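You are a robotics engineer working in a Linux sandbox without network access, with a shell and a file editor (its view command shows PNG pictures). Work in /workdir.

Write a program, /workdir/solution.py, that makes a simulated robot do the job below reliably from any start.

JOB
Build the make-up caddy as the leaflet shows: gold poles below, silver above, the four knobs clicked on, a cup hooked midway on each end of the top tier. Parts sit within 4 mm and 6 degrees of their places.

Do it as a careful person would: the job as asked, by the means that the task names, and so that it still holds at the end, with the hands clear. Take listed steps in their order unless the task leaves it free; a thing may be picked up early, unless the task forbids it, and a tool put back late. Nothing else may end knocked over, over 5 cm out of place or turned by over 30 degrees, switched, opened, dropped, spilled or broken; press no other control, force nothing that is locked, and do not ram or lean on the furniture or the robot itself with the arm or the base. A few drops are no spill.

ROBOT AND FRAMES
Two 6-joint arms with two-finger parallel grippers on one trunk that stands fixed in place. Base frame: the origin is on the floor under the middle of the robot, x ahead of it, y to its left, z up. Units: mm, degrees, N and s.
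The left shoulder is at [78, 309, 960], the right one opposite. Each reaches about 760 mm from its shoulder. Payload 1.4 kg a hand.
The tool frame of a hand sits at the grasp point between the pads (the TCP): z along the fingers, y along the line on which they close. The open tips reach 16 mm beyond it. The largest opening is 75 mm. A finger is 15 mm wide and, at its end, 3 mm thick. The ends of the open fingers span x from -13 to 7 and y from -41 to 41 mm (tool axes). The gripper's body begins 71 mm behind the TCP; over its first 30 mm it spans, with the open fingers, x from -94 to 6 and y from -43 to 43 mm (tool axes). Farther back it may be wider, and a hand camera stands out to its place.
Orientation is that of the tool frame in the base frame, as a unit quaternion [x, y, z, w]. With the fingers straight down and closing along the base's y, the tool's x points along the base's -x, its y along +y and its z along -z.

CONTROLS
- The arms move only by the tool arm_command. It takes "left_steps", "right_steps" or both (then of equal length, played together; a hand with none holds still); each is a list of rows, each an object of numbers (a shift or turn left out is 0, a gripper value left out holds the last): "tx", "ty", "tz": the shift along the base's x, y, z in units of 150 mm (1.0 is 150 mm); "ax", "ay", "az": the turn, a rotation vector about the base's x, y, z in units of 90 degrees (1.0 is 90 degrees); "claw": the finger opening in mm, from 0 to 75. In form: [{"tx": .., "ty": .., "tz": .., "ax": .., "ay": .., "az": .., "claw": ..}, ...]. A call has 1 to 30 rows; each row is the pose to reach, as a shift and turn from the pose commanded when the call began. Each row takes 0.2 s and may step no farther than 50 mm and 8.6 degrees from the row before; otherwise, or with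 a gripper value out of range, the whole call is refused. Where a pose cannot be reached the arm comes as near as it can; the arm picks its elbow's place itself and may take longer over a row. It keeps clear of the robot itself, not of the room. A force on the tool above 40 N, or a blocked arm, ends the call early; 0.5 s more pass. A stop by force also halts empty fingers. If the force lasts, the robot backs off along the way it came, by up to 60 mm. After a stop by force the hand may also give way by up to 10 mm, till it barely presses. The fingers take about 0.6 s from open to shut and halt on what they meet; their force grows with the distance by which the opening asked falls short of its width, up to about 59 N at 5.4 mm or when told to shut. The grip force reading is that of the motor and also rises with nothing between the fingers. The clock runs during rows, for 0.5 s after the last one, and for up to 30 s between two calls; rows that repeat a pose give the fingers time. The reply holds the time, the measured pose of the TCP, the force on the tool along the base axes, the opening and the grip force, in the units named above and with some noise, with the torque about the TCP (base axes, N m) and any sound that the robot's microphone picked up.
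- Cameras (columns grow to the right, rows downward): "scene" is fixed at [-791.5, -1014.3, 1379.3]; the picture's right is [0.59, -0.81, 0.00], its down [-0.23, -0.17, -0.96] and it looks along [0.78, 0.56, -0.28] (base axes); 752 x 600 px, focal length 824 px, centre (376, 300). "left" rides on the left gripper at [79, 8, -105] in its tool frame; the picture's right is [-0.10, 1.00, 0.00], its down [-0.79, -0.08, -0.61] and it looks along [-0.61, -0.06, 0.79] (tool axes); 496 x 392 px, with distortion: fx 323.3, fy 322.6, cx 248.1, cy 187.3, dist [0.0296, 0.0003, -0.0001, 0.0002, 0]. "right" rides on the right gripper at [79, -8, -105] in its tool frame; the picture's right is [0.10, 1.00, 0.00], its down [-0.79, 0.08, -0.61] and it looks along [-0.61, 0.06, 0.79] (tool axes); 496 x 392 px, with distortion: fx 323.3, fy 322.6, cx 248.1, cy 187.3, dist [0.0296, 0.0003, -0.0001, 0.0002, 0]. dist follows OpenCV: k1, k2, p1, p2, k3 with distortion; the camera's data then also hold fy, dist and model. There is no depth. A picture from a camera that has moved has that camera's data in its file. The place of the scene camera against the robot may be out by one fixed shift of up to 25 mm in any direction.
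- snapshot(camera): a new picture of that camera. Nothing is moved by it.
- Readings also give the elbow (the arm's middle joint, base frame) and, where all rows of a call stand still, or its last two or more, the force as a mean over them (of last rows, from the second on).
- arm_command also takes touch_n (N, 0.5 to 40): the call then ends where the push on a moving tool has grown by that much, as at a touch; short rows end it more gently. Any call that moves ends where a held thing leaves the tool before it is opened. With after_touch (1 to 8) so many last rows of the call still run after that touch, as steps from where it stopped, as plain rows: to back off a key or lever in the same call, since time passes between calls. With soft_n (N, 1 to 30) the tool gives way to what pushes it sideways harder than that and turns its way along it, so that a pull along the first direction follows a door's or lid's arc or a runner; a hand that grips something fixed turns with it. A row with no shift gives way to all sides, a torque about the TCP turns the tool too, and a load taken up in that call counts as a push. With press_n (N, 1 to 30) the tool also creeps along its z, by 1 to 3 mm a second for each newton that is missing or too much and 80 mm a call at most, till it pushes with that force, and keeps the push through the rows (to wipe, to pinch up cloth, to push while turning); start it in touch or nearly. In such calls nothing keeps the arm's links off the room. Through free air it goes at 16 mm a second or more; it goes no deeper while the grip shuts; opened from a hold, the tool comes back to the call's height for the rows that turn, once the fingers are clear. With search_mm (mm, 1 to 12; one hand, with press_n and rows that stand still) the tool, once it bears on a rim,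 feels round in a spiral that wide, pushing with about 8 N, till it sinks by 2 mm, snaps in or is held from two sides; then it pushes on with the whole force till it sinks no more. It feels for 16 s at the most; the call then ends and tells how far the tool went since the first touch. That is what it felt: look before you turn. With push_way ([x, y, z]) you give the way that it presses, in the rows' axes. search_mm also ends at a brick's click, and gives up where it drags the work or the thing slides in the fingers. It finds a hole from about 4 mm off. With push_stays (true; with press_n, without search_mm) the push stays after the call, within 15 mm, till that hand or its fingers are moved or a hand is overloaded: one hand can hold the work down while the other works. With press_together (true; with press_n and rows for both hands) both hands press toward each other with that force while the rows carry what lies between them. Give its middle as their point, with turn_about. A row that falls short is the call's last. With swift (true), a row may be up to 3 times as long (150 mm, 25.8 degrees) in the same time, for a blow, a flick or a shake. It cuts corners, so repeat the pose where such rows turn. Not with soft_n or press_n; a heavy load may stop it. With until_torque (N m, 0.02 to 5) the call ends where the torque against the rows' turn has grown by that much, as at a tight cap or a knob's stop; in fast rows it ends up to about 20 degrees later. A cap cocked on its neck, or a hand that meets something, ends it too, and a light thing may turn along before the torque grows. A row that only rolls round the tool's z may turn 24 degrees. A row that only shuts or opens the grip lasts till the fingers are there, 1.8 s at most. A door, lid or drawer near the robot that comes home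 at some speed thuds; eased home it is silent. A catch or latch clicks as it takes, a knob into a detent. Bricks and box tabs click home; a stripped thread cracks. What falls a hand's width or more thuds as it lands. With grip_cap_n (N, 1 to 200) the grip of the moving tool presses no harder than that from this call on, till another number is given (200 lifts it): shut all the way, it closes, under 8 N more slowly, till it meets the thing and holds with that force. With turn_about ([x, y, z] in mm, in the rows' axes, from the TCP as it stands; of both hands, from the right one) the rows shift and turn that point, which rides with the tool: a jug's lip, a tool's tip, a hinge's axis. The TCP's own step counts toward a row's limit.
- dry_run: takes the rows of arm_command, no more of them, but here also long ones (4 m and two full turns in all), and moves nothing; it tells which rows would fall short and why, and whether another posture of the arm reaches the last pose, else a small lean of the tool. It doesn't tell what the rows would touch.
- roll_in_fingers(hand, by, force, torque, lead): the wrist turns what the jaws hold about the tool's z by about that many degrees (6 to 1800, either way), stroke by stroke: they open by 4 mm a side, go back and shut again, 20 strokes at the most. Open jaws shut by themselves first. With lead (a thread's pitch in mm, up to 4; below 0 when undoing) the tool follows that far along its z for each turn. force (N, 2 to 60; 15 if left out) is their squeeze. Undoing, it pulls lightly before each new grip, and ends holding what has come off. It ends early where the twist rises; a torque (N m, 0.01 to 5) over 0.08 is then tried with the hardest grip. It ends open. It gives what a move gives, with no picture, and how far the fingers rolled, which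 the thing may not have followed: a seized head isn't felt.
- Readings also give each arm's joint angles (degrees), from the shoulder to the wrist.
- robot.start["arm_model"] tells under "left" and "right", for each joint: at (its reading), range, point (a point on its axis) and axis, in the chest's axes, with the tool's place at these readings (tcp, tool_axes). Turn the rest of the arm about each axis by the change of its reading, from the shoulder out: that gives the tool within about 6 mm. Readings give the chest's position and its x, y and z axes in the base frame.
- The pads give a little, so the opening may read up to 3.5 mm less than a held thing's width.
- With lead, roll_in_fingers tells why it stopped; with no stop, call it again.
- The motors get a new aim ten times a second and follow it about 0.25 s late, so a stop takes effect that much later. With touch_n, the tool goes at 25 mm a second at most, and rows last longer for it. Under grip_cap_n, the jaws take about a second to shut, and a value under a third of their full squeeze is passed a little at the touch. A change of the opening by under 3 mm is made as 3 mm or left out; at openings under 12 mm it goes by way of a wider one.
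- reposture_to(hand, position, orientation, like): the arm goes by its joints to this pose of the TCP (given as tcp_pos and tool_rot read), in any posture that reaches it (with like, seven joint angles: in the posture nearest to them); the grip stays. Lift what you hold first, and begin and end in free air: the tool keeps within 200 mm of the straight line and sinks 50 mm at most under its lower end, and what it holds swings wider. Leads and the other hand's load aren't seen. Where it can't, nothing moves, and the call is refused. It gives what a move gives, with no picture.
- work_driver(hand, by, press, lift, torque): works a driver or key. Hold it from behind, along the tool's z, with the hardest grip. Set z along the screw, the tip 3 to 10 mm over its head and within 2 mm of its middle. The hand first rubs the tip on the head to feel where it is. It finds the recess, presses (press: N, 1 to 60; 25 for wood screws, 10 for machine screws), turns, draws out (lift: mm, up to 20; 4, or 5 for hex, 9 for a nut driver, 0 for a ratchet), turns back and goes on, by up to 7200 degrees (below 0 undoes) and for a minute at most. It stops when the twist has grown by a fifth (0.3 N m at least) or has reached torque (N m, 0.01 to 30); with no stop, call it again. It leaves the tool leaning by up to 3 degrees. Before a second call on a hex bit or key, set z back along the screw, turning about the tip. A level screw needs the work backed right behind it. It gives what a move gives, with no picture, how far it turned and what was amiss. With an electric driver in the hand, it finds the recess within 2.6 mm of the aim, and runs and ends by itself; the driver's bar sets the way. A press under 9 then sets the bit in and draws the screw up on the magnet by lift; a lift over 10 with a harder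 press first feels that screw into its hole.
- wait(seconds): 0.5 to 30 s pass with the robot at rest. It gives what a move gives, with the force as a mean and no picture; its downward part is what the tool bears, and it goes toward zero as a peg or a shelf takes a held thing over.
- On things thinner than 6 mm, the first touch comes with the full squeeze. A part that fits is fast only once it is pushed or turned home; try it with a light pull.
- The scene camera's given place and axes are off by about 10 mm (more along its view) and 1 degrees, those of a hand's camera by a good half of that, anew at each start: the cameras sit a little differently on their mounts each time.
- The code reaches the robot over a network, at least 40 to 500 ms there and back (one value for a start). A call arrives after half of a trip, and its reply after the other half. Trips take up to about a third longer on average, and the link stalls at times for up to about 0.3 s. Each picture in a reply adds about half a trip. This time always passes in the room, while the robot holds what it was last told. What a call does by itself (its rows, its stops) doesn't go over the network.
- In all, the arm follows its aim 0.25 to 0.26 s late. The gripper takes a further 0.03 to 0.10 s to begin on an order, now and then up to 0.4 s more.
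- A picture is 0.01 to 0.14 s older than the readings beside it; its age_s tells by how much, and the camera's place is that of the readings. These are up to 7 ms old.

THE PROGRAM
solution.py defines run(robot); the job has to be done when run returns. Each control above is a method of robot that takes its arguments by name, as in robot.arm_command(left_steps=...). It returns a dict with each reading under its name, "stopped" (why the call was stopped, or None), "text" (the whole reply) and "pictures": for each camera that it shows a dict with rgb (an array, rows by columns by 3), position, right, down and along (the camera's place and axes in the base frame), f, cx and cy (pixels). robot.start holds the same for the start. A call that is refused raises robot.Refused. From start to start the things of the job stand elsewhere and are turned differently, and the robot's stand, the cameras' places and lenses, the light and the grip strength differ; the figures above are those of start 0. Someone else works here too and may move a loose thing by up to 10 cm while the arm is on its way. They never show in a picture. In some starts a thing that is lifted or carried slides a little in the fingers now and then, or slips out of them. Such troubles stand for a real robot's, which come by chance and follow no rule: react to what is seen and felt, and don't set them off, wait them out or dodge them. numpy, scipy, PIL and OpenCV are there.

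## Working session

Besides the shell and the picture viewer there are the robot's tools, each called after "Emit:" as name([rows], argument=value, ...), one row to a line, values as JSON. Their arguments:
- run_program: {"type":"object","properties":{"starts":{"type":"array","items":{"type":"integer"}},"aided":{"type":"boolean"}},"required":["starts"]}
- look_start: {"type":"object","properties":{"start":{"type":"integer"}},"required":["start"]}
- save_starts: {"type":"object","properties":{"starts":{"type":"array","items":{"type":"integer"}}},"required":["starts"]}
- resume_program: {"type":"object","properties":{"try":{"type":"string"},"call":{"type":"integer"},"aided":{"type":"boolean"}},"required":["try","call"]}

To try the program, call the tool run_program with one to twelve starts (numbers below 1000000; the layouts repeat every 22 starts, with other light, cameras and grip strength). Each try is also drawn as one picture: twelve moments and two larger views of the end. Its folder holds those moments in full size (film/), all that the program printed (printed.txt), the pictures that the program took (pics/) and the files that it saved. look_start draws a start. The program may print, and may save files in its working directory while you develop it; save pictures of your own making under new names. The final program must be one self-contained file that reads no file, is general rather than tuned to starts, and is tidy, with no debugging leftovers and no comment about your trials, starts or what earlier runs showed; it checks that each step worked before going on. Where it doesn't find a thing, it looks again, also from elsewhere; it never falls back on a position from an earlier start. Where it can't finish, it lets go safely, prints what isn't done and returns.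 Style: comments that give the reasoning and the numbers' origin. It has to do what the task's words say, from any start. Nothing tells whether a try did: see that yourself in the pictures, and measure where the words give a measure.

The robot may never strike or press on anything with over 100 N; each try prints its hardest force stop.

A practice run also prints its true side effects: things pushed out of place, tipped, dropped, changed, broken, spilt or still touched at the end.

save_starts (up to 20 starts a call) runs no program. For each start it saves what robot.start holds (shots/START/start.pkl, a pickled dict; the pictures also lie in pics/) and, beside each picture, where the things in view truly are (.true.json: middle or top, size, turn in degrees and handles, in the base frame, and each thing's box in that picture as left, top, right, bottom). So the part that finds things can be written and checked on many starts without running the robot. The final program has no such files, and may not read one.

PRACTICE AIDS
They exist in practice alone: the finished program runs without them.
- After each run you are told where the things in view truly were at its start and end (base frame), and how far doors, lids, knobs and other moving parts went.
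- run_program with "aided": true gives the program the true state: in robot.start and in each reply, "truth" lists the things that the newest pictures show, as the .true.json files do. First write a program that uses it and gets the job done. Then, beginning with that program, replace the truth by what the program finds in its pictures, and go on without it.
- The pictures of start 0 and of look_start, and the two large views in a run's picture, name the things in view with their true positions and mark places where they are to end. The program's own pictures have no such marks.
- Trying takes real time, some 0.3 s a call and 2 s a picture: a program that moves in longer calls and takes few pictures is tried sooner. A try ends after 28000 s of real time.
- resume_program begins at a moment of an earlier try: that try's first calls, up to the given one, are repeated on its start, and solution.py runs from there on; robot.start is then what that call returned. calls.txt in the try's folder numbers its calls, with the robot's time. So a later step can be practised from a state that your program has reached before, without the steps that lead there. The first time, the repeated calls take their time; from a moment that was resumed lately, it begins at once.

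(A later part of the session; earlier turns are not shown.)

```bash
cd /workdir; head -120 runs/018_start30/log.txt | cut -c1-200; ls runs/018_start30 runs/018_start30/film
```

```text
6 6 fingers left (0.87 0.84 0.87 0.82 0.89 0.87 0.89) [7.4 -1.3 -3.4 -0.1 0.1 -0.4]
12 12 fingers right (0.81 0.79 0.81 0.67 0.86 0.82 0.88) [-3.3 -5.4 -6.1 -0.1 0.8 0.1]
62 71 mat [592.8 -31.5 753.6 0.0 0.0 0.7] (0.49 1607) ([-0.8 -0.0 0.2 -2.4 2.4 3.5] [0.6 -0.1 -0.9 -3.2 -0.9 -1.0])
62 71 find base 0.27 [645.9 -64.6 756.3]
71 86   closer 0.27 [645.9 -64.6 756.3]
71 86 find base 0.13 [565.4 -47.6 758.5]
71 86 find base 0.09 [735.9 -73.0 750.7]
71 86 find tier 0.59 [754.6 190.7 752.9]
82 101   closer 0.61 [754.6 189.9 754.1]
82 101 find tier 0.35 [628.3 -46.5 758.0]
93 118   closer 0.35 [628.3 -46.5 758.0]
93 118 find tier 0.29 [699.5 -318.3 752.6]
102 132   closer 0.29 [699.5 -318.3 752.6]
102 132 find tier 0.14 [475.8 255.3 759.7]
102 132 find tier 0.13 [623.8 -171.2 757.4]
102 132 find tier 0.09 [704.4 82.4 753.6]
102 132 find cup 0.19 [742.4 -71.3 768.3]
113 155   closer 0.19 [742.4 -71.3 768.3]
113 155 find cup 0.19 [588.9 1.2 788.8]
126 187   closer 0.22 [566.3 -9.2 792.9]
126 187 find cup 0.20 [689.1 -28.1 773.0]
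137 219   closer 0.22 [714.1 -18.7 774.7]
137 219 find cup 0.17 [633.2 -1.9 790.7]
146 244   closer 0.17 [633.2 -1.9 790.7]
146 244 find cup 0.21 [670.3 -40.4 774.5]
155 262   closer 0.21 [670.3 -40.4 774.5]
155 262 find cup 0.15 [588.6 -59.1 766.4]
155 262 find knob 0.13 [735.3 -57.3 764.7]
155 262 find knob 0.12 [577.6 434.3 749.9]
155 262 find knob 0.14 [577.6 -2.0 755.4]
155 262 find knob 0.12 [683.7 -30.8 756.6]
155 262 find knob 0.13 [647.1 -23.5 758.9]
155 262 find knob 0.18 [488.7 -163.5 763.0]
166 294   closer 0.18 [488.7 -163.5 763.0]
166 294 find knob 0.12 [712.7 -27.5 756.2]
166 294 find knob 0.17 [553.6 -33.2 752.4]
177 314   closer 0.17 [553.6 -33.2 752.4]
178 314 done survey cpu 102.49 rss 550
178 314 == base
214 358     kept silver pole 0.44 196 0.48 200 0.97 6.61
214 358     kept silver pole 0.52 247 0.57 210 14.98 -3.14
214 358     kept silver pole 0.44 262 0.41 233 28.64 -22.60
214 358       merit gold pole 0.65 338 0.49
214 358       merit gold pole 0.65 232 0.57
214 358       merit gold pole 0.77 332 0.66
214 358       merit gold pole 0.78 313 0.60
214 358       merit silver pole 0.60 228 1
214 358       merit silver pole 0.44 196 1
214 358       merit silver pole 0.52 247 1
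214 358       merit silver pole 0.44 262 1
214 358       merit tier 0.74 422 0.87
214 358   review gold pole 0.63 None
214 358   review gold pole 0.64 None
214 358   review gold pole 0.76 None
214 358   review gold pole 0.77 None
214 358   review silver pole 0.60 None
214 358   review silver pole 0.44 None
214 358   review silver pole 0.52 None
214 358   review silver pole 0.45 None
214 358   review tier 0.73 None
214 358 find base 0.20 [644.1 -38.3 745.5]
225 394   closer 0.24 [647.4 -25.3 757.4]
225 394 find base 0.06 [565.7 -44.9 753.2]
225 394 find base 0.10 [731.1 -40.9 752.8]
225 394 find tier 0.35 [700.1 -316.9 753.1]
234 408   closer 0.35 [700.1 -316.9 753.1]
234 408 find tier 0.37 [650.5 -37.3 769.2]
245 425   closer 0.37 [648.7 -34.0 777.4]
245 425 find tier 0.12 [474.0 -53.8 752.9]
245 425 find tier 0.18 [459.8 -335.6 756.4]
245 425 find tier 0.14 [685.2 -152.0 763.4]
245 425 find cup 0.56 [557.2 303.4 753.9]
254 455   closer 0.76 [556.9 303.2 753.8]
254 455 find cup 0.14 [755.0 -60.6 764.0]
254 455 find cup 0.15 [578.0 -40.9 779.8]
263 486   closer 0.16 [568.5 -45.1 778.7]
263 486 find cup 0.14 [569.6 -79.3 772.6]
263 486 find cup 0.15 [704.9 -38.3 754.3]
263 486 find cup 0.14 [626.7 -54.2 772.1]
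263 486 find knob 0.07 [662.0 -23.8 756.3]
263 486 find knob 0.10 [753.4 -50.5 751.9]
263 486 find knob 0.10 [643.2 -26.3 753.0]
263 486 find knob 0.10 [561.5 -10.2 758.3]
263 486 find knob 0.06 [683.4 -58.2 756.2]
263 486 find knob 0.08 [742.6 -37.7 762.9]
263 486 find knob 0.10 [644.8 -25.7 753.8]
263 486 find knob 0.14 [430.7 -162.3 740.2]
263 486 find silver pole 0.42 [423.4 247.9 756.4]
274 530   closer 0.42 [423.7 246.8 757.1]
274 530 find silver pole 0.44 [782.1 263.2 753.1]
283 541   closer 0.44 [705.9 300.8 760.4]
283 541 find silver pole 0.29 [406.4 357.4 742.9]
294 557   closer 0.38 [396.7 352.7 753.7]
294 557 find silver pole 0.72 [697.2 271.9 757.7]
294 557 find silver pole 0.38 [437.3 146.6 755.4]
303 572   closer 0.38 [437.3 146.6 755.4]
303 572 find silver pole 0.45 [429.8 101.4 761.5]
316 596   closer 0.45 [429.8 101.4 761.5]
316 596 find silver pole 0.56 [749.7 278.7 760.2]
325 607   closer 0.58 [752.0 282.8 757.8]
325 607 TROUBLE base no base is to be found
326 607 done base cpu 205.28 rss 550
326 607 == base
364 651     kept silver pole 0.53 347 0.56 346 0.26 8.41
364 651     kept silver pole 0.56 292 0.57 292 0.44 3.96
364 651     kept silver pole 0.53 81 0.57 72 0.48 2.92
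364 651       merit gold pole 0.94 131 0.60
364 651       merit gold pole 0.90 187 0.66
364 651       merit gold pole 0.86 258 0.64
364 651       merit gold pole 0.82 229 0.64
364 651       merit silver pole 0.53 347 1
364 651       merit silver pole 0.68 144 1
364 651       merit silver pole 0.56 292 1
364 651       merit silver pole 0.53 81 1
364 651       merit tier 0.81 459 0.92
364 651       merit cup 0.86 267 0.82
364 651   review gold pole 0.91 None
364 651   review gold pole 0.88 None
364 651   review gold pole 0.85 None
364 651   review gold pole 0.81 None
runs/018_start30:
caddy_used.py
calls.log
calls.txt
ck
film
film.png
lk
log.txt
ov
pics
printed.txt
rec.pkl
solution.py
truth.log

runs/018_start30/film:
00_0s.png
01_52s.png
02_107s.png
03_205s.png
04_334s.png
05_541s.png
06_712s.png
07_986s.png
08_1215s.png
09_1468s.png
10_1735s.png
11_1963s.png
```

```bash
cd /workdir; ls runs/018_start30/pics | head -30; ls runs/018_start30/pics | wc -l; ls runs/018_start30/ov | head; ls runs/018_start30/lk | head; cat dev/mont.py; head -c 2500 runs/018_start30/truth.log
```

```text
000_left.json
000_left.png
000_right.json
000_right.png
000_scene.json
000_scene.png
004_left.json
004_left.png
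007_left.json
007_left.png
011_right.json
011_right.png
014_right.json
014_right.png
017_left.json
017_left.png
021_left.json
021_left.png
024_right.json
024_right.png
027_right.json
027_right.png
031_left.json
031_left.png
037_left.json
037_left.png
040_left.json
040_left.png
044_left.json
044_left.png
628
0071.jpg
0082.jpg
0093.jpg
0102.jpg
0113.jpg
0126.jpg
0137.jpg
0146.jpg
0155.jpg
0166.jpg
0214.pkl
0364.pkl
0505.pkl
0677.pkl
0838.pkl
1019.pkl
import sys,cv2,numpy as np,glob
def mont(ims,cols=3,scale=1.0,labels=None):
    ims=[cv2.resize(i,None,fx=scale,fy=scale,interpolation=cv2.INTER_CUBIC) if scale!=1 else i.copy() for i in ims]
    h=max(i.shape[0] for i in ims); w=max(i.shape[1] for i in ims)
    out=np.zeros((h*((len(ims)+cols-1)//cols),w*cols,3),np.uint8)
    for k,i in enumerate(ims):
        if labels: cv2.putText(i,str(labels[k]),(3,14),0,0.5,(0,255,255),1)
        out[k//cols*h:k//cols*h+i.shape[0],k%cols*w:k%cols*w+i.shape[1]]=i
    return out
if __name__=='__main__':
    fs=sys.argv[3:]
    ims=[cv2.imread(f) for f in fs]
    ims=[cv2.rotate(i,cv2.ROTATE_180) if i.shape[0]==392 else i for i in ims]
    cv2.imwrite('/workdir/tmp/m.png',mont(ims,int(sys.argv[1]),float(sys.argv[2]),[f.split('/')[-1][:-4] for f in fs]))
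178 survey | base [621 -58 775] y-9 t0 | tier [759 192 767] y152 t4 | tier [699 -309 767] y-72 t0 | gold [475 316 813] y-89 t0 | silver [484 -374 797] y-89 t0 | gold [476 264 813] y-89 t0 | silver [483 -322 797] y-89 t0 | gold [476 212 813] y-89 t0 | silver [482 -270 797] y-89 t0 | gold [477 160 813] y-89 t0 | silver [482 -218 797] y-90 t0 | cup [554 305 776] y107 t0 | cup [558 -260 776] y-59 t0 | knob [589 179 764] y-29 t83 | knob [435 223 764] y-68 t83 | knob [508 -166 764] y164 t83
326 base | base [621 -58 775] y-9 t0 | tier [759 192 767] y152 t4 | tier [699 -309 767] y-72 t0 | gold [475 316 813] y-89 t0 | silver [484 -374 797] y-89 t0 | gold [476 264 813] y-89 t0 | silver [483 -322 797] y-89 t0 | gold [476 212 813] y-89 t0 | silver [482 -270 797] y-89 t0 | gold [477 160 813] y-89 t0 | silver [482 -218 797] y-90 t0 | cup [554 305 776] y107 t0 | cup [558 -260 776] y-59 t0 | knob [589 179 764] y-29 t83 | knob [435 223 764] y-68 t83 | knob [508 -166 764] y164 t83
469 base | base [621 -58 775] y-9 t0 | tier [759 192 767] y152 t4 | tier [699 -309 767] y-72 t0 | gold [475 316 813] y-89 t0 | silver [484 -374 797] y-89 t0 | gold [476 264 813] y-89 t0 | silver [483 -322 797] y-89 t0 | gold [476 212 813] y-89 t0 | silver [482 -271 797] y-90 t0 | gold [477 160 813] y-89 t0 | silver [482 -218 797] y-90 t0 | cup [558 -260 776] y-59 t0 | knob [435 223 764] y-68 t83 | knob [508 -166 764] y164 t83 | knob [429 -165 761] y-161 t60 | board [594 -28 758] y-89 t0
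639 base | base [620 -56 775] y-9 t0 | tier [759 192 767] y152 t4 | tier [699 -309 767] y-72 t0 | gold [475 316 813] y-89 t0 | silver [484 -374 797] y-75 t0 | gold [476 264 813] y-89 t0 | silver [483 -322 797] y-106 t0 | gold [476 212 813] y-89 t0 | silver [482 -271 797] y-90 t0 | gold [477 160 813] y-89 t0 | silver [482 -218 797] y-90 t0 | cup [554 305 776] y107 t0 | cup [558 -260 776] y-58 t0 | knob [589 179 764] y-29 t83 | knob [435 223 764] y-68 t83 | knob [508 -166 764] y164 t83
800 base | base [621 -63 775] y-7 t0 | tier [759 192 767] y152 t4 | tier [699 -309 767] y-72 t0 | silver [484 -374 797] y-75 t0 | gold [476 264 813] y-89 t0 | silver [483 -322 797] y-106 t0 | gold [476 212 813] y-89 t0 | silver [482 -271 797] y-90 t0 | gold [476 159 813] y-82 t0 | silver [482 -218 797] y-90 t0 | cup [554 305 776] y107 t0 | cup [558 -260 776] y-58 t0 | knob [589 179 764] y-29 t83 | knob [435 223 764] y-68 t83 | knob [508 -166 764] y164 t83 | knob [429 -164 761] y-162 t60
983 base | base [621 -63 775] y-7 t0 | tier [759 
```

```bash
cd /workdir; cat dev/src/40_vision.py dev/src/50_finding.py
```

```text
# ------------------------------------------------------------------------------------- pictures

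class View:
    """A hand camera's picture, with the chain that poses the camera and what the arms hide in it."""

    def __init__(self, picture, balance, chain, blocks):
        self.chain = chain
        self.height, self.width = picture["rgb"].shape[:2]
        self.f, self.c = np.array([picture["f"], picture["fy"]]), np.array([picture["cx"], picture["cy"]])
        self.k1 = picture["dist"][0]
        self.rgb = picture["rgb"] * balance
        self.soft, self.chroma = cv2.GaussianBlur(self.rgb, (0, 0), 0.8), chroma(self.rgb)
        self.free_depth = np.full((self.height, self.width), 1e4, np.float32)
        to_camera = inverse(self.T)
        for corners in (apply(to_camera, block) for block in blocks):
            if norm(corners.mean(0)) > 35:          # not this camera's own housing
                self.cover(corners)
        # Their own edges must not be taken for a part's, so the arms hide 3 px more all round.
        self.free_depth = cv2.erode(self.free_depth, np.ones((7, 7), np.uint8))

    @property
    def T(self):
        return end_of(self.chain)

    def cover(self, corners):
        a, b = np.array(list(itertools.combinations(corners, 2))).transpose(1, 0, 2)
        cloud = np.concatenate([a + t * (b - a) for t in np.linspace(0, 1, 9)])
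        cloud = cloud[cloud[:, Z] > 8]
        if len(cloud) > 2:
            mask = np.zeros(self.free_depth.shape, np.uint8)
            cv2.fillConvexPoly(mask, cv2.convexHull(self.pixels(cloud).round().astype(np.int32)), 1)
            self.free_depth[mask > 0] = np.minimum(self.free_depth[mask > 0], cloud[:, Z].min())

    def pixels(self, seen):
        """Where points in the camera's frame show. Of the distortion only k1 amounts to anything."""
        xy = seen[..., :2] / np.maximum(seen[..., 2:], 1)
        return self.c + self.f * xy * (1 + self.k1 * np.minimum((xy * xy).sum(-1, keepdims=True), 1.5))

    def rays(self, pixels):
        xy = (pixels - self.c) / self.f
        return np.c_[xy / (1 + self.k1 * (xy * xy).sum(-1, keepdims=True)), np.ones(len(xy))]

    def shows(self, pixels, depth):
        column, row = np.moveaxis(pixels.round().astype(int), -1, 0)
        inside = (column > 3) & (row > 3) & (column < self.width - 4) & (row < self.height - 4) & (depth > 20)
        return inside & (depth < self.free_depth[row * inside, column * inside])


def sample(image, pixels):
    pixels = pixels.astype(np.float32)
    return cv2.remap(image, pixels[..., 0], pixels[..., 1], cv2.INTER_LINEAR, borderMode=cv2.BORDER_REPLICATE)


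def chroma(rgb):
    """Red and blue against green, as logarithms: shade does not change them."""
    soft = cv2.GaussianBlur(rgb, (0, 0), 1.0) + 8
    return np.log(soft[..., 0] / soft[..., 1]), np.log(soft[..., 2] / soft[..., 1])


def white_balance(pictures):
    """Gains that take out a camera's colour cast: the bright, nearly grey pixels are table and wall."""
    rgb = np.concatenate([picture["rgb"] for picture in pictures]).astype(np.float32)
    (red, blue), light = chroma(rgb), rgb.mean(2)
    grey = (light > np.percentile(light, 60)) & (light < 250) & (abs(red) < 0.25) & (abs(blue) < 0.3)
    return np.exp(np.float32([-np.median(red[grey]), 0, -np.median(blue[grey]) - 0.05]))


# -------------------------------------------------------------- matching outlines to pictures

CLEAR = 0.08        # a step of this share of the light is a sure edge
CHANCE = 0.35       # the share of a misplaced outline that still meets some edge


def front_triangles(shape, seen_pose):
    faces = shape.faces[shape.facing(inverse(seen_pose)[:3, 3])]
    return apply(seen_pose, shape.points)[np.r_[faces[:, [0, 1, 2]], faces[:, [0, 2, 3]]]]


def behind(triangles, points):
    """Which points lie over 1 mm behind one of the triangles; all in the camera's frame."""
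    a, b, c = triangles.transpose(1, 0, 2)
    rays, inside = points.astype(np.float32), True
    for p, q in ((a, b), (b, c), (c, a)):
        inside = inside & (rays @ cross(p, q).T.astype(np.float32) < 0)
    i, j = np.nonzero(inside)
    normal = cross(b[j] - a[j], c[j] - a[j])
    share = (normal * a[j]).sum(1) / (normal * points[i]).sum(1)
    hidden = np.zeros(len(points), bool)
    hidden[i[(1 - share) * norm(points[i]) > 1]] = True
    return hidden


class Sighting:
    """The edge points that one thing should show in one view, and the edges found near them."""

    def __init__(self, view, thing, seen_pose, own_triangles, other_triangles):
        self.view, self.thing, shape = view, thing, thing.kind.shape
        front = shape.facing(inverse(seen_pose)[:3, 3])
        start, end, face, other_face, shows_as = shape.edges.T
        rim = front[face] != front[other_face]
        corners = apply(seen_pose, shape.points)
        used = np.flatnonzero(rim | ((shows_as > 0) & front[face]))
        # One point every 3 px or so; the long outlines need fewer.
        a, b = corners[start[used]], corners[end[used]]
        depth = np.maximum((a[:, Z] + b[:, Z]) / 2, shape.radius)
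        length = np.minimum(norm(view.pixels(a) - view.pixels(b)), norm(a - b) * view.f[0] / depth)
        marks = np.arange(1.5, length.sum(), np.clip(shape.radius / 25, 3, 6))
        k = np.searchsorted(np.cumsum(length), marks)
        points = a[k] + ((np.cumsum(length)[k] - marks) / length[k])[:, None] * (b - a)[k]
        pixels, edge = view.pixels(points), used[k]
        along = unit(view.pixels(points + 0.5 * unit(b - a)[k]) - pixels)
        across = np.c_[-along[:, 1], along[:, 0]]
        outward = across * np.where(front[face[edge]], 1, -1)[:, None]
        keep = view.shows(pixels, points[:, Z])
        keep[keep] = ~behind(np.concatenate([own_triangles, *other_triangles]), points[keep])
        outline = keep & rim[edge]
        outline[outline] = ~behind(own_triangles, 3000 * view.rays((pixels + 2 * outward)[outline]))
        keep &= outline | (shows_as[edge] > 0)
        self.points = apply(inverse(seen_pose), points[keep])
        self.pixels, self.depth = pixels[keep], points[keep, Z]
        self.normals = np.where(outline[:, None], outward, across)[keep]
        self.shows_as = np.where(outline, OUTLINE, shows_as[edge])[keep]

    def strength(self, rise, level, shows_as):
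        """How much the rises in colour along the normals look like the expected edges, as a share of the light."""
        brighter = rise.mean(2)
        strength = np.sqrt(brighter ** 2 + 2 * ((rise - brighter[..., None]) ** 2).sum(2))
        strength[shows_as == BORE] = brighter[shows_as == BORE]
        outline, colour = shows_as == OUTLINE, self.thing.kind.colour
        if colour is GOLDEN:        # metal is nearly black at its rim, so its tint counts rather than its light
            inside, outside = ((rgb @ colour) / (rgb.mean(2) + 3) for rgb in (level - rise / 2, level + rise / 2))
            strength[outline] *= np.clip((inside - outside)[outline] / 0.4, 0.2, 1)
        elif colour:
            strength[outline] = -rise[outline] @ colour
        return strength / (level.mean(2) + 25)

    def votes(self, motions):
        """For each motion of the thing, how many more of its points then lie near edges than by chance."""
        every = len(self.points) // 40 + 1
        seen = apply(inverse(self.view.T) @ motions @ self.thing.T, self.points[::every]).swapaxes(0, 1)
        pixels, normals = self.view.pixels(seen), self.normals[::every, None]
        before, after = (sample(self.view.soft, pixels + k * normals) for k in (-1.5, 1.5))
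        clear = np.clip(self.strength(after - before, (after + before) / 2, self.shows_as[::every]) / CLEAR, 0, 1)
        return every * ((clear - CHANCE) * self.view.shows(pixels, seen[..., Z])).sum(0)

    def search(self, reach):
        """Finds for each point the likeliest edge within `reach` px along its normal."""
        half = int(max(2, reach / 2.5))                 # the filter's half width, in half pixels
        offsets = np.arange(-2 * math.ceil(reach) - half - 2, 2 * math.ceil(reach) + half + 3) / 2
        line = self.pixels[:, None] + offsets[:, None] * self.normals[:, None]
        along = (self.normals[:, ::-1] * [-1.2, 1.2])[:, None]
        profile = sum(sample(self.view.rgb, line + k * along) for k in (-1, 0, 1)) / 3
        sums = np.cumsum(np.pad(profile, ((0, 0), (1, 0), (0, 0))), 1)
        before = sums[:, half:-half - 1] - sums[:, :-2 * half - 1]
        after = sums[:, 2 * half + 1:] - sums[:, half + 1:-half]
        offsets, line = offsets[half:-half], line[:, half:-half]
        strength = self.strength((after - before) / half, profile[:, half:-half], self.shows_as)
        left, middle, right = strength[:, :-2], strength[:, 1:-1], strength[:, 2:]
        peak = (middle >= left) & (middle > right) & (middle > 0.018)       # above the grain
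        peak &= self.view.shows(line[:, 1:-1], self.depth[:, None])
        merit = peak * np.minimum(middle, 0.15) * np.exp(-0.5 * (offsets[1:-1] / (0.6 * reach)) ** 2)
        best = np.arange(len(merit)), merit.argmax(1)
        curve = np.minimum(left[best] - 2 * middle[best] + right[best], -1e-9)
        offset = offsets[1:-1][best[1]] + np.clip(0.25 * (left[best] - right[best]) / curve, -0.5, 0.5)
        self.found = self.pixels + offset[:, None] * self.normals
        self.weights = peak[best] * np.minimum(middle[best] / CLEAR, 1)
        self.reach = reach

    def geometry(self, belief):
        """The points in the camera's frame, their pixels' slopes by a twist of the thing, and its slope."""
        (camera, J_camera), (T, J_thing) = belief.follow(self.view.chain), belief.follow(self.thing.chain())
        seen_pose = inverse(camera) @ T
        seen = apply(seen_pose, self.points)
        scaled = self.normals * self.view.f / seen[:, Z:]
        slope = np.c_[scaled, -(scaled * seen[:, :Z]).sum(1) / seen[:, Z]] @ seen_pose[:3, :3]
        slope = np.c_[slope, np.radians(cross(self.points, slope))]
        return seen, slope, adjoint(inverse(T)) @ (J_thing - J_camera)

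    def doubt(self, belief):
        """By how many pixels the points may be off (one standard deviation)."""
        _, slope, J = self.geometry(belief)
        return np.sqrt(np.percentile(((slope @ (J @ belief.P @ J.T)) * slope).sum(1), 80) + 1e-9)

    def evidence(self, belief, tolerance):
        """The normal equations that this sighting adds. Points beyond the tolerance fade out."""
        seen, slope, J = self.geometry(belief)
        miss = ((self.view.pixels(seen) - self.found) * self.normals).sum(1)
        self.hits = (abs(miss) < 1.0) * np.minimum(2 * self.weights, 1)
        weights = self.weights / (1 + (miss / tolerance) ** 2) ** 2 / tolerance ** 2
        # Neighbouring points share their errors, so no sighting counts as more than 40 of them.
        weights *= min(1, 40 / (self.weights.sum() + 1e-9))
        # Blur makes outlines swell or shrink by some 0.25 px; that is solved for and dropped.
        slope = np.c_[slope, self.shows_as == OUTLINE]
        H, g = slope.T @ (slope * weights[:, None]), slope.T @ (weights * miss)
        swell = H[:6, 6] / (H[6, 6] + 0.25 ** -2)
        return J.T @ (H[:6, :6] - np.outer(swell, H[6, :6])) @ J, J.T @ (g[:6] - swell * g[6])


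def sightings(view, things, wanted):
    """The sightings of the wanted things; `things` maps all that may hide them to their poses."""
    order, seen_poses = list(things), inverse(view.T) @ np.array(list(things.values()))
    middles = np.array([apply(T, thing.kind.shape.middle) for thing, T in zip(order, seen_poses)])
    sizes = np.arcsin(np.minimum(1, [thing.kind.shape.radius for thing in order] / norm(middles)))
    triangles = functools.cache(lambda k: front_triangles(order[k].kind.shape, seen_poses[k]))
    found = []
    for k in np.flatnonzero(np.arccos(unit(middles)[:, Z]) - sizes < 0.8):      # half the picture's diagonal
        if order[k] in wanted:
            near = np.flatnonzero(np.arccos(unit(middles) @ unit(middles[k])) < sizes + sizes[k])
            others = [triangles(j) for j in near if j != k and order[j].kind is not MAT]
            found.append(Sighting(view, order[k], seen_poses[k], triangles(k), others))
    return [s for s in found if len(s.points) >= 6]


def fit(belief, views, things, wanted, widest=30, means=None):
    """An iterated Kalman update by the outlines of the wanted things. The search for edges begins as
    wide as the doubt asks and narrows to 2 px. It starts from the guesses as they stand, even if the
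    prior has other `means`. Gives the last sightings."""
    means, size = means or belief.saved()[0], len(belief.P)
    change = np.concatenate([untwist(inverse(T) @ guess.T) for guess, T in zip(belief.guesses, means)])
    limit, doubts = widest / 0.7, {}
    while True:
        poses = {thing: thing.T for thing in things}
        seen = [s for view in views for s in sightings(view, poses, wanted)]
        for s in seen:
            if (s.view, s.thing) not in doubts:
                doubts[s.view, s.thing] = 2 + 2.5 * s.doubt(belief)
        if not seen:
            return seen
        last = limit == 2
        limit = max(2, min(limit * 0.7, max(doubts.values())))
        for s in seen:
            s.search(min(limit, doubts[s.view, s.thing]))
        for narrowing in (1.0, 0.6, 0.4):
            H, g = map(sum, zip(*(s.evidence(belief, max(0.8, narrowing * s.reach)) for s in seen)))
            gain = np.eye(size) + belief.P @ H
            change = np.linalg.solve(gain, belief.P @ (H @ change - g))
            for guess, T in zip(belief.guesses, means):
                guess.T = T @ twist(change[guess.slot])
        if last:
            P = np.linalg.solve(gain, belief.P)
            belief.P = (P + P.T) / 2
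            return seen


def agreement(seen, *things):
    """The share of the things' edge points that lie on edges, and how many points there are."""
    hits = np.concatenate([[]] + [s.hits for s in seen if s.thing in things])
    return hits.sum() / max(len(hits), 1), len(hits)
# ------------------------------------------------------------------------------- finding parts

CELL = 2.0          # the overhead maps' mm per cell
CUBE_TURNS = np.array([pose(R, (0, 0, 0)) for R in Rotation.create_group("O").as_matrix()])


def colour_mask(view, colour):
    """Where the picture has a kind's colour. The limits lie midway between the kit's colours."""
    red, blue = view.chroma
    if colour is PINK:
        return (red > 0.2) & (blue > -0.07)
    if colour is GOLDEN:
        return (red > -0.15) & (blue < -0.5)
    return (red < -0.12) & (blue < -0.09)


def silhouette(view, thing):
    mask = np.zeros((view.height, view.width), np.uint8)
    seen = apply(inverse(view.T) @ thing.T, thing.kind.shape.points)
    if (seen[:, Z] > 20).sum() > 2:
        cv2.fillConvexPoly(mask, cv2.convexHull(view.pixels(seen[seen[:, Z] > 20]).round().astype(np.int32)), 1)
    return mask


def grown(mask, pixels):
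    return cv2.dilate(mask, cv2.getStructuringElement(cv2.MORPH_ELLIPSE, (2 * pixels + 1,) * 2))


def overhead(views, kind, cells, known):
    """What the views show at these cells of a level plane, as a mean over the views. What really lies
    in the plane adds up; the rest smears out. For a coloured kind it is the share of views that show
    the colour. For the others it is the edges, as complex numbers that turn twice as fast as they do."""
    total, count = 0, 0
    for view in views:
        seen = apply(inverse(view.T), cells)
        pixels = view.pixels(seen)
        valid = view.shows(pixels, seen[..., Z])
        alike = [silhouette(view, thing) for thing in known if thing.kind.colour is kind.colour]
        if alike:
            valid &= sample(grown(np.max(alike, 0), 3), pixels) == 0
        if kind.colour:
            value = sample(colour_mask(view, kind.colour).astype(np.float32), pixels)
        else:
            down, across = np.gradient(np.log(sample(view.rgb.mean(2), pixels) + 20))
            slope = down + 1j * across
            value = slope ** 2 / (abs(slope) ** 2 + 0.03 ** 2)
        total, count = total + value * valid, count + valid
    return total / (count + 0.5)


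def template(kind, T):
    """What `overhead` gives for a part at pose T above the origin."""
    half = int((kind.shape.radius + 14) / CELL)
    inside = np.zeros((2 * half + 1,) * 2, np.uint8)
    cells = apply(T, kind.shape.points)[:, [Y, X]] / CELL + half
    cv2.fillConvexPoly(inside, cv2.convexHull((cells * 16).astype(np.int32)), 1, shift=4)
    if kind.colour:
        ring = cv2.dilate(inside, np.ones((11, 11))) - cv2.dilate(inside, np.ones((3, 3)))
        return inside / inside.sum() - ring / ring.sum()
    down, across = np.gradient(cv2.GaussianBlur(inside.astype(float), (0, 0), 1.2))
    edges = (down + 1j * across) ** 2
    return edges / abs(edges).sum()


def resting_poses(kind):
    """The ways a part can rest on a level top, with its middle above the origin."""
    turns = [np.eye(4)]
    if kind in (GOLD, SILVER):
        turns.append(turn(Y, 90))
    if kind is KNOB:        # on its ball and the end of its stem
        turns.insert(0, turn(Y, 90 - math.degrees(math.asin((BALL_RADIUS - STEM_RADIUS) / BALL_HEIGHT))))
    if kind is CUP:
        turns += [turn(Y, -90), turn(X, 90), turn(X, -90), turn(Y, math.degrees(math.atan2(LIP_END, HOOK_X - CUP_X)))]
    poses = []
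    for T in turns:
        x, y, _ = apply(T, kind.shape.middle)
        poses.append(shift(-x, -y, 0 if kind is BASE else -apply(T, kind.shape.points)[:, Z].min()) @ T)
    return poses


def correlate(image, kernel):
    parts = (np.real, np.imag) if np.iscomplexobj(image) else (np.real,)
    return sum(cv2.filter2D(part(image).astype(np.float32), -1, part(kernel).astype(np.float32),
                            borderType=cv2.BORDER_CONSTANT) for part in parts)


def rough_poses(views, kind, xs, ys, floor, known):
    """Yields the likeliest places of a part that rests on this floor within the two ranges, each
    as a list of poses to try."""
    xs, ys, rests = np.arange(*xs, CELL), np.arange(*ys, CELL), resting_poses(kind)
    yaws = np.arange(0, 180, 4 if kind in (BASE, TIER) else 10)
    scores, best_yaws, maps = [], [], {}
    for rest in rests:
        heights = apply(rest, kind.shape.points)[:, Z]
        level = 8 * round((heights.max() if kind is TIER else (heights.min() + heights.max()) / 2) / 8)
        if level not in maps:
            cells = np.stack(np.meshgrid(xs, ys, [floor + level], indexing="ij"), -1)[:, :, 0]
            maps[level] = overhead(views, kind, cells, known) ** (3 if kind.colour else 1)
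        by_yaw = np.array([correlate(maps[level], template(kind, turn(Z, yaw) @ rest)) for yaw in yaws])
        scores.append(by_yaw.max(0))
        best_yaws.append(yaws[by_yaw.argmax(0)])
    # The maps tell little of which way round a small part lies; the outlines decide that.
    spins = range(0, 360, {CUP: 45, KNOB: 90, GOLD: 180, SILVER: 180}.get(kind, 360))
    best, gap = np.max(scores, 0), int(0.8 * kind.shape.radius / CELL)
    while best.max() > 0.05:
        i, j = np.unravel_index(best.argmax(), best.shape)
        yield [shift(xs[i], ys[j], floor) @ turn(Z, yaw[i, j] + spin) @ rest
               for rest, score, yaw in zip(rests, scores, best_yaws) if score[i, j] > 0.6 * best[i, j]
               for spin in spins]
        best[max(i - gap, 0):i + gap + 1, max(j - gap, 0):j + gap + 1] = 0


def colour_agreement(views, thing, others):
    """How well a thing's silhouette and the patch of its colour overlap, other things apart."""
    others = [other for other in others if other.kind in (BASE, CUP, KNOB, GOLD, SILVER)
              and norm(other.middle - thing.middle) < 130 + other.kind.shape.radius]
    shared = total = 0
    for view in views:
        inside = silhouette(view, thing)
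        counted = (grown(inside, 6) > 0) & (view.free_depth > norm(thing.middle - view.T[:3, 3]))
        if not counted.any():
            continue
        for other in others:
            counted &= grown(silhouette(view, other), 2) == 0
        coloured, inside = colour_mask(view, thing.kind.colour or GREEN)[counted], inside[counted] > 0
        if thing.kind.colour:
            shared, total = shared + (coloured & inside).sum(), total + (coloured | inside).sum()
        else:
            shared, total = shared + (~coloured & inside).sum(), total + inside.sum()
    return shared / max(total, 1) if thing.kind is not SILVER else 1      # silver mirrors the mat


def match(views, kind, T, known, covariance):
    """Fits a part from pose T on, with the cameras held nearly fixed. Gives (merit from 0 to 1, pose)."""
    belief, middle, views = Belief(), shift(*kind.shape.middle), [copy.copy(view) for view in views]
    for view in views:
        view.chain = [view.T, Guess(belief, np.eye(4), spread(0.6, 0.1))]
    pivot = Thing(belief, kind, None, shift(*(T @ middle)[:3, 3]), covariance)
    thing = Thing(belief, kind, pivot, inverse(pivot.T) @ T, spread(0, 0))
    share, count = agreement(fit(belief, views, known + [thing], [thing]), thing)
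    for other in known:         # two things cannot be in one place, though a small one can lie in a tray
        sizes = kind.shape.radius, other.kind.shape.radius
        apart = min(0.6 * min(sizes), 70 if kind in (BASE, TIER) else 20)
        if sizes[1] < 1.5 * sizes[0] and norm(thing.middle - other.middle) < apart:
            return 0, thing.T
    return share * count / (count + 10) * colour_agreement(views, thing, known), thing.T


def best_match(views, kind, poses, known, covariance):
    """Tries all the poses on the four nearest views that show the place, and the best two on eight.
    A cup is nearly a cube, so its best pose is also tried in all the ways that a cube can be turned."""
    def distance(view):
        seen = apply(inverse(view.T) @ poses[0], kind.shape.middle)
        return norm(seen) + 1000 * (not view.shows(view.pixels(seen), seen[Z]))

    def ranked(starts, count, earlier=()):
        results = [*earlier, *(match(views[:count], kind, T, known, covariance) for T in starts)]
        return sorted(results, key=lambda result: -result[0])

    views, middle = sorted(views, key=distance), shift(*kind.shape.middle)
    results = ranked(poses, 4)
    if kind is CUP and results[0][0] > 0.25:
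        results = ranked(results[0][1] @ middle @ CUBE_TURNS @ inverse(middle), 4, results)
    return ranked([T for _, T in results[:2]], 8)[0]


def rough_mat(views):
    """The mat lies about square to the robot; this finds the place that covers the most green."""
    xs, ys = np.arange(100, 1000, 10.0), np.arange(-800, 800, 10.0)
    cells = np.stack(np.meshgrid(xs, ys, [MAT_TOP], indexing="ij"), -1)[:, :, 0]
    green = np.minimum(overhead(views, MAT, cells, []), 0.6).astype(np.float32)
    covered = cv2.boxFilter(green, -1, (int(MAT_Y / 5) + 1, int(MAT_X / 5) + 1), borderType=cv2.BORDER_CONSTANT)
    i, j = np.unravel_index(covered.argmax(), covered.shape)
    return shift(xs[i], ys[j], MAT_TOP) if covered.max() > 0.15 else None
```

```bash
cd /workdir; cd runs/018_start30; python3 ../../dev/mont.py 4 0.8 pics/00[47]_left.png pics/01[14]_right.png $(ls pics/0[1-6]*.png | sed -n 3,14p); cd ../..
```

```text
(no output)
```

View /workdir/tmp/m.png

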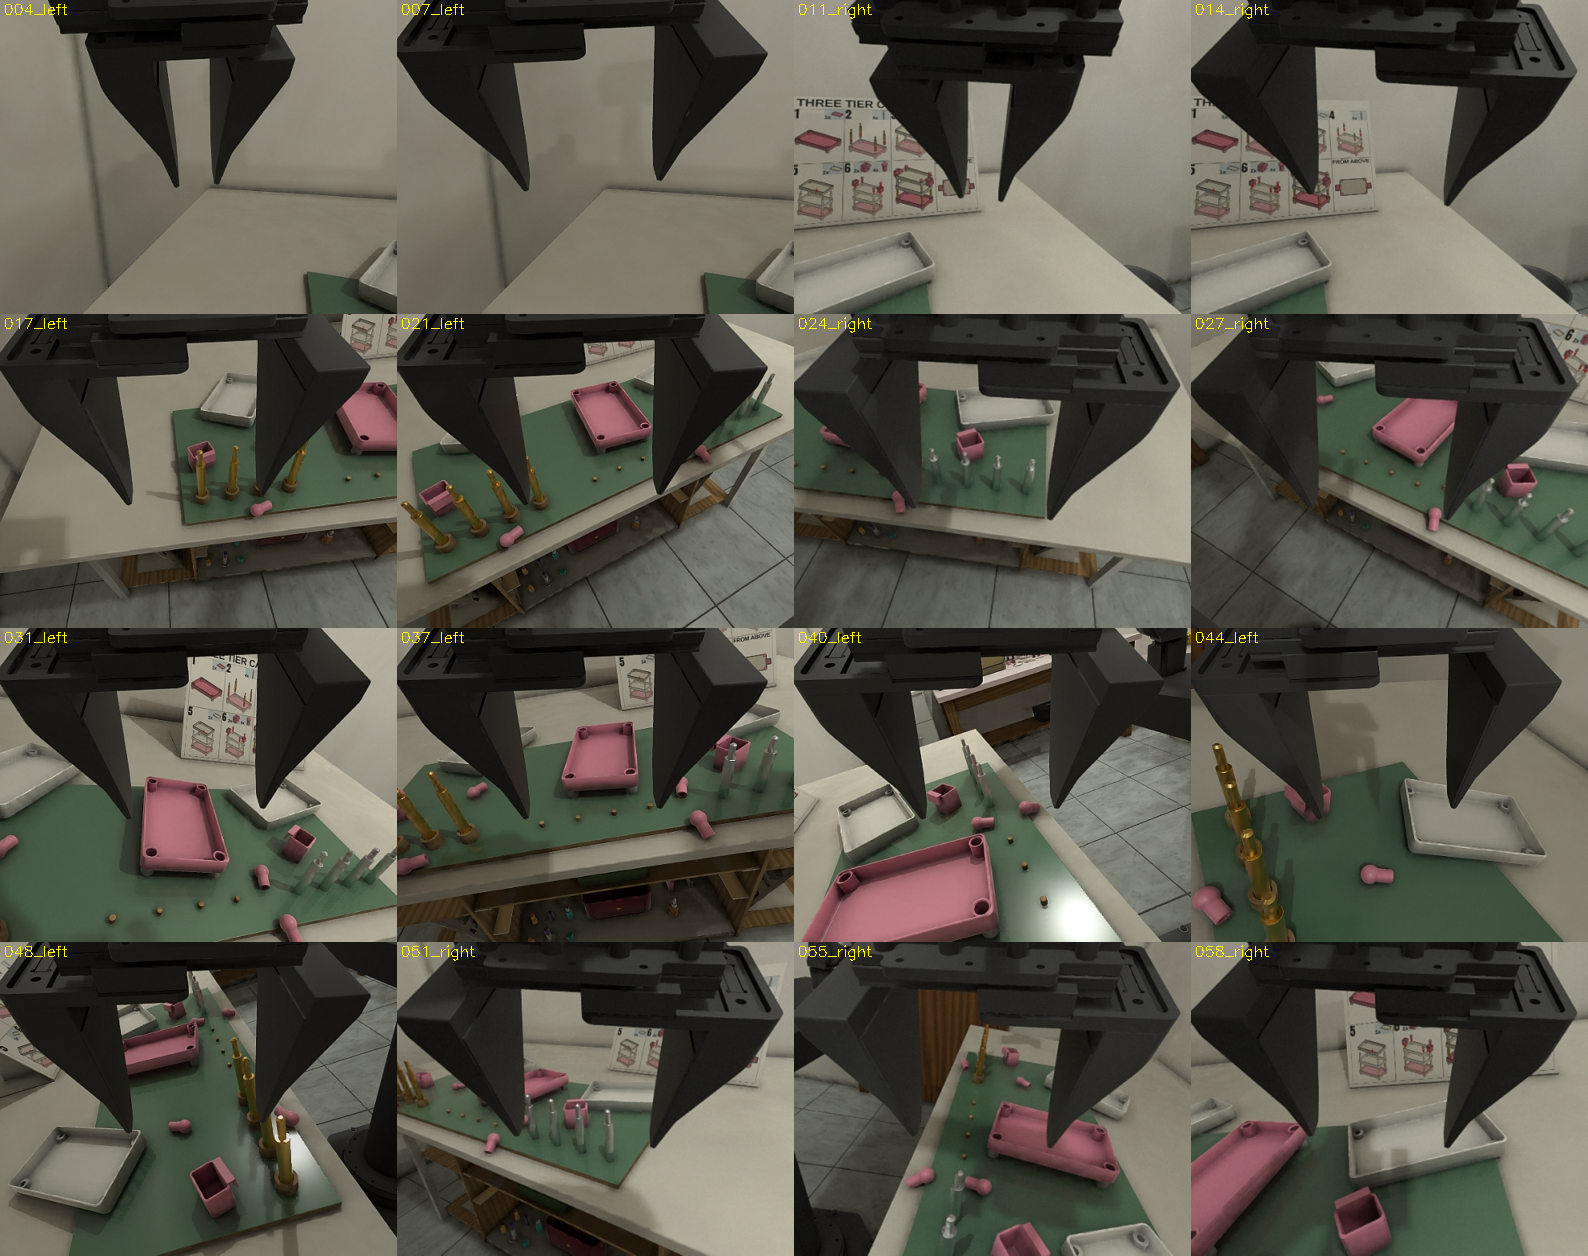

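View /workdir/runs/018_start30/ov/0071.jpg

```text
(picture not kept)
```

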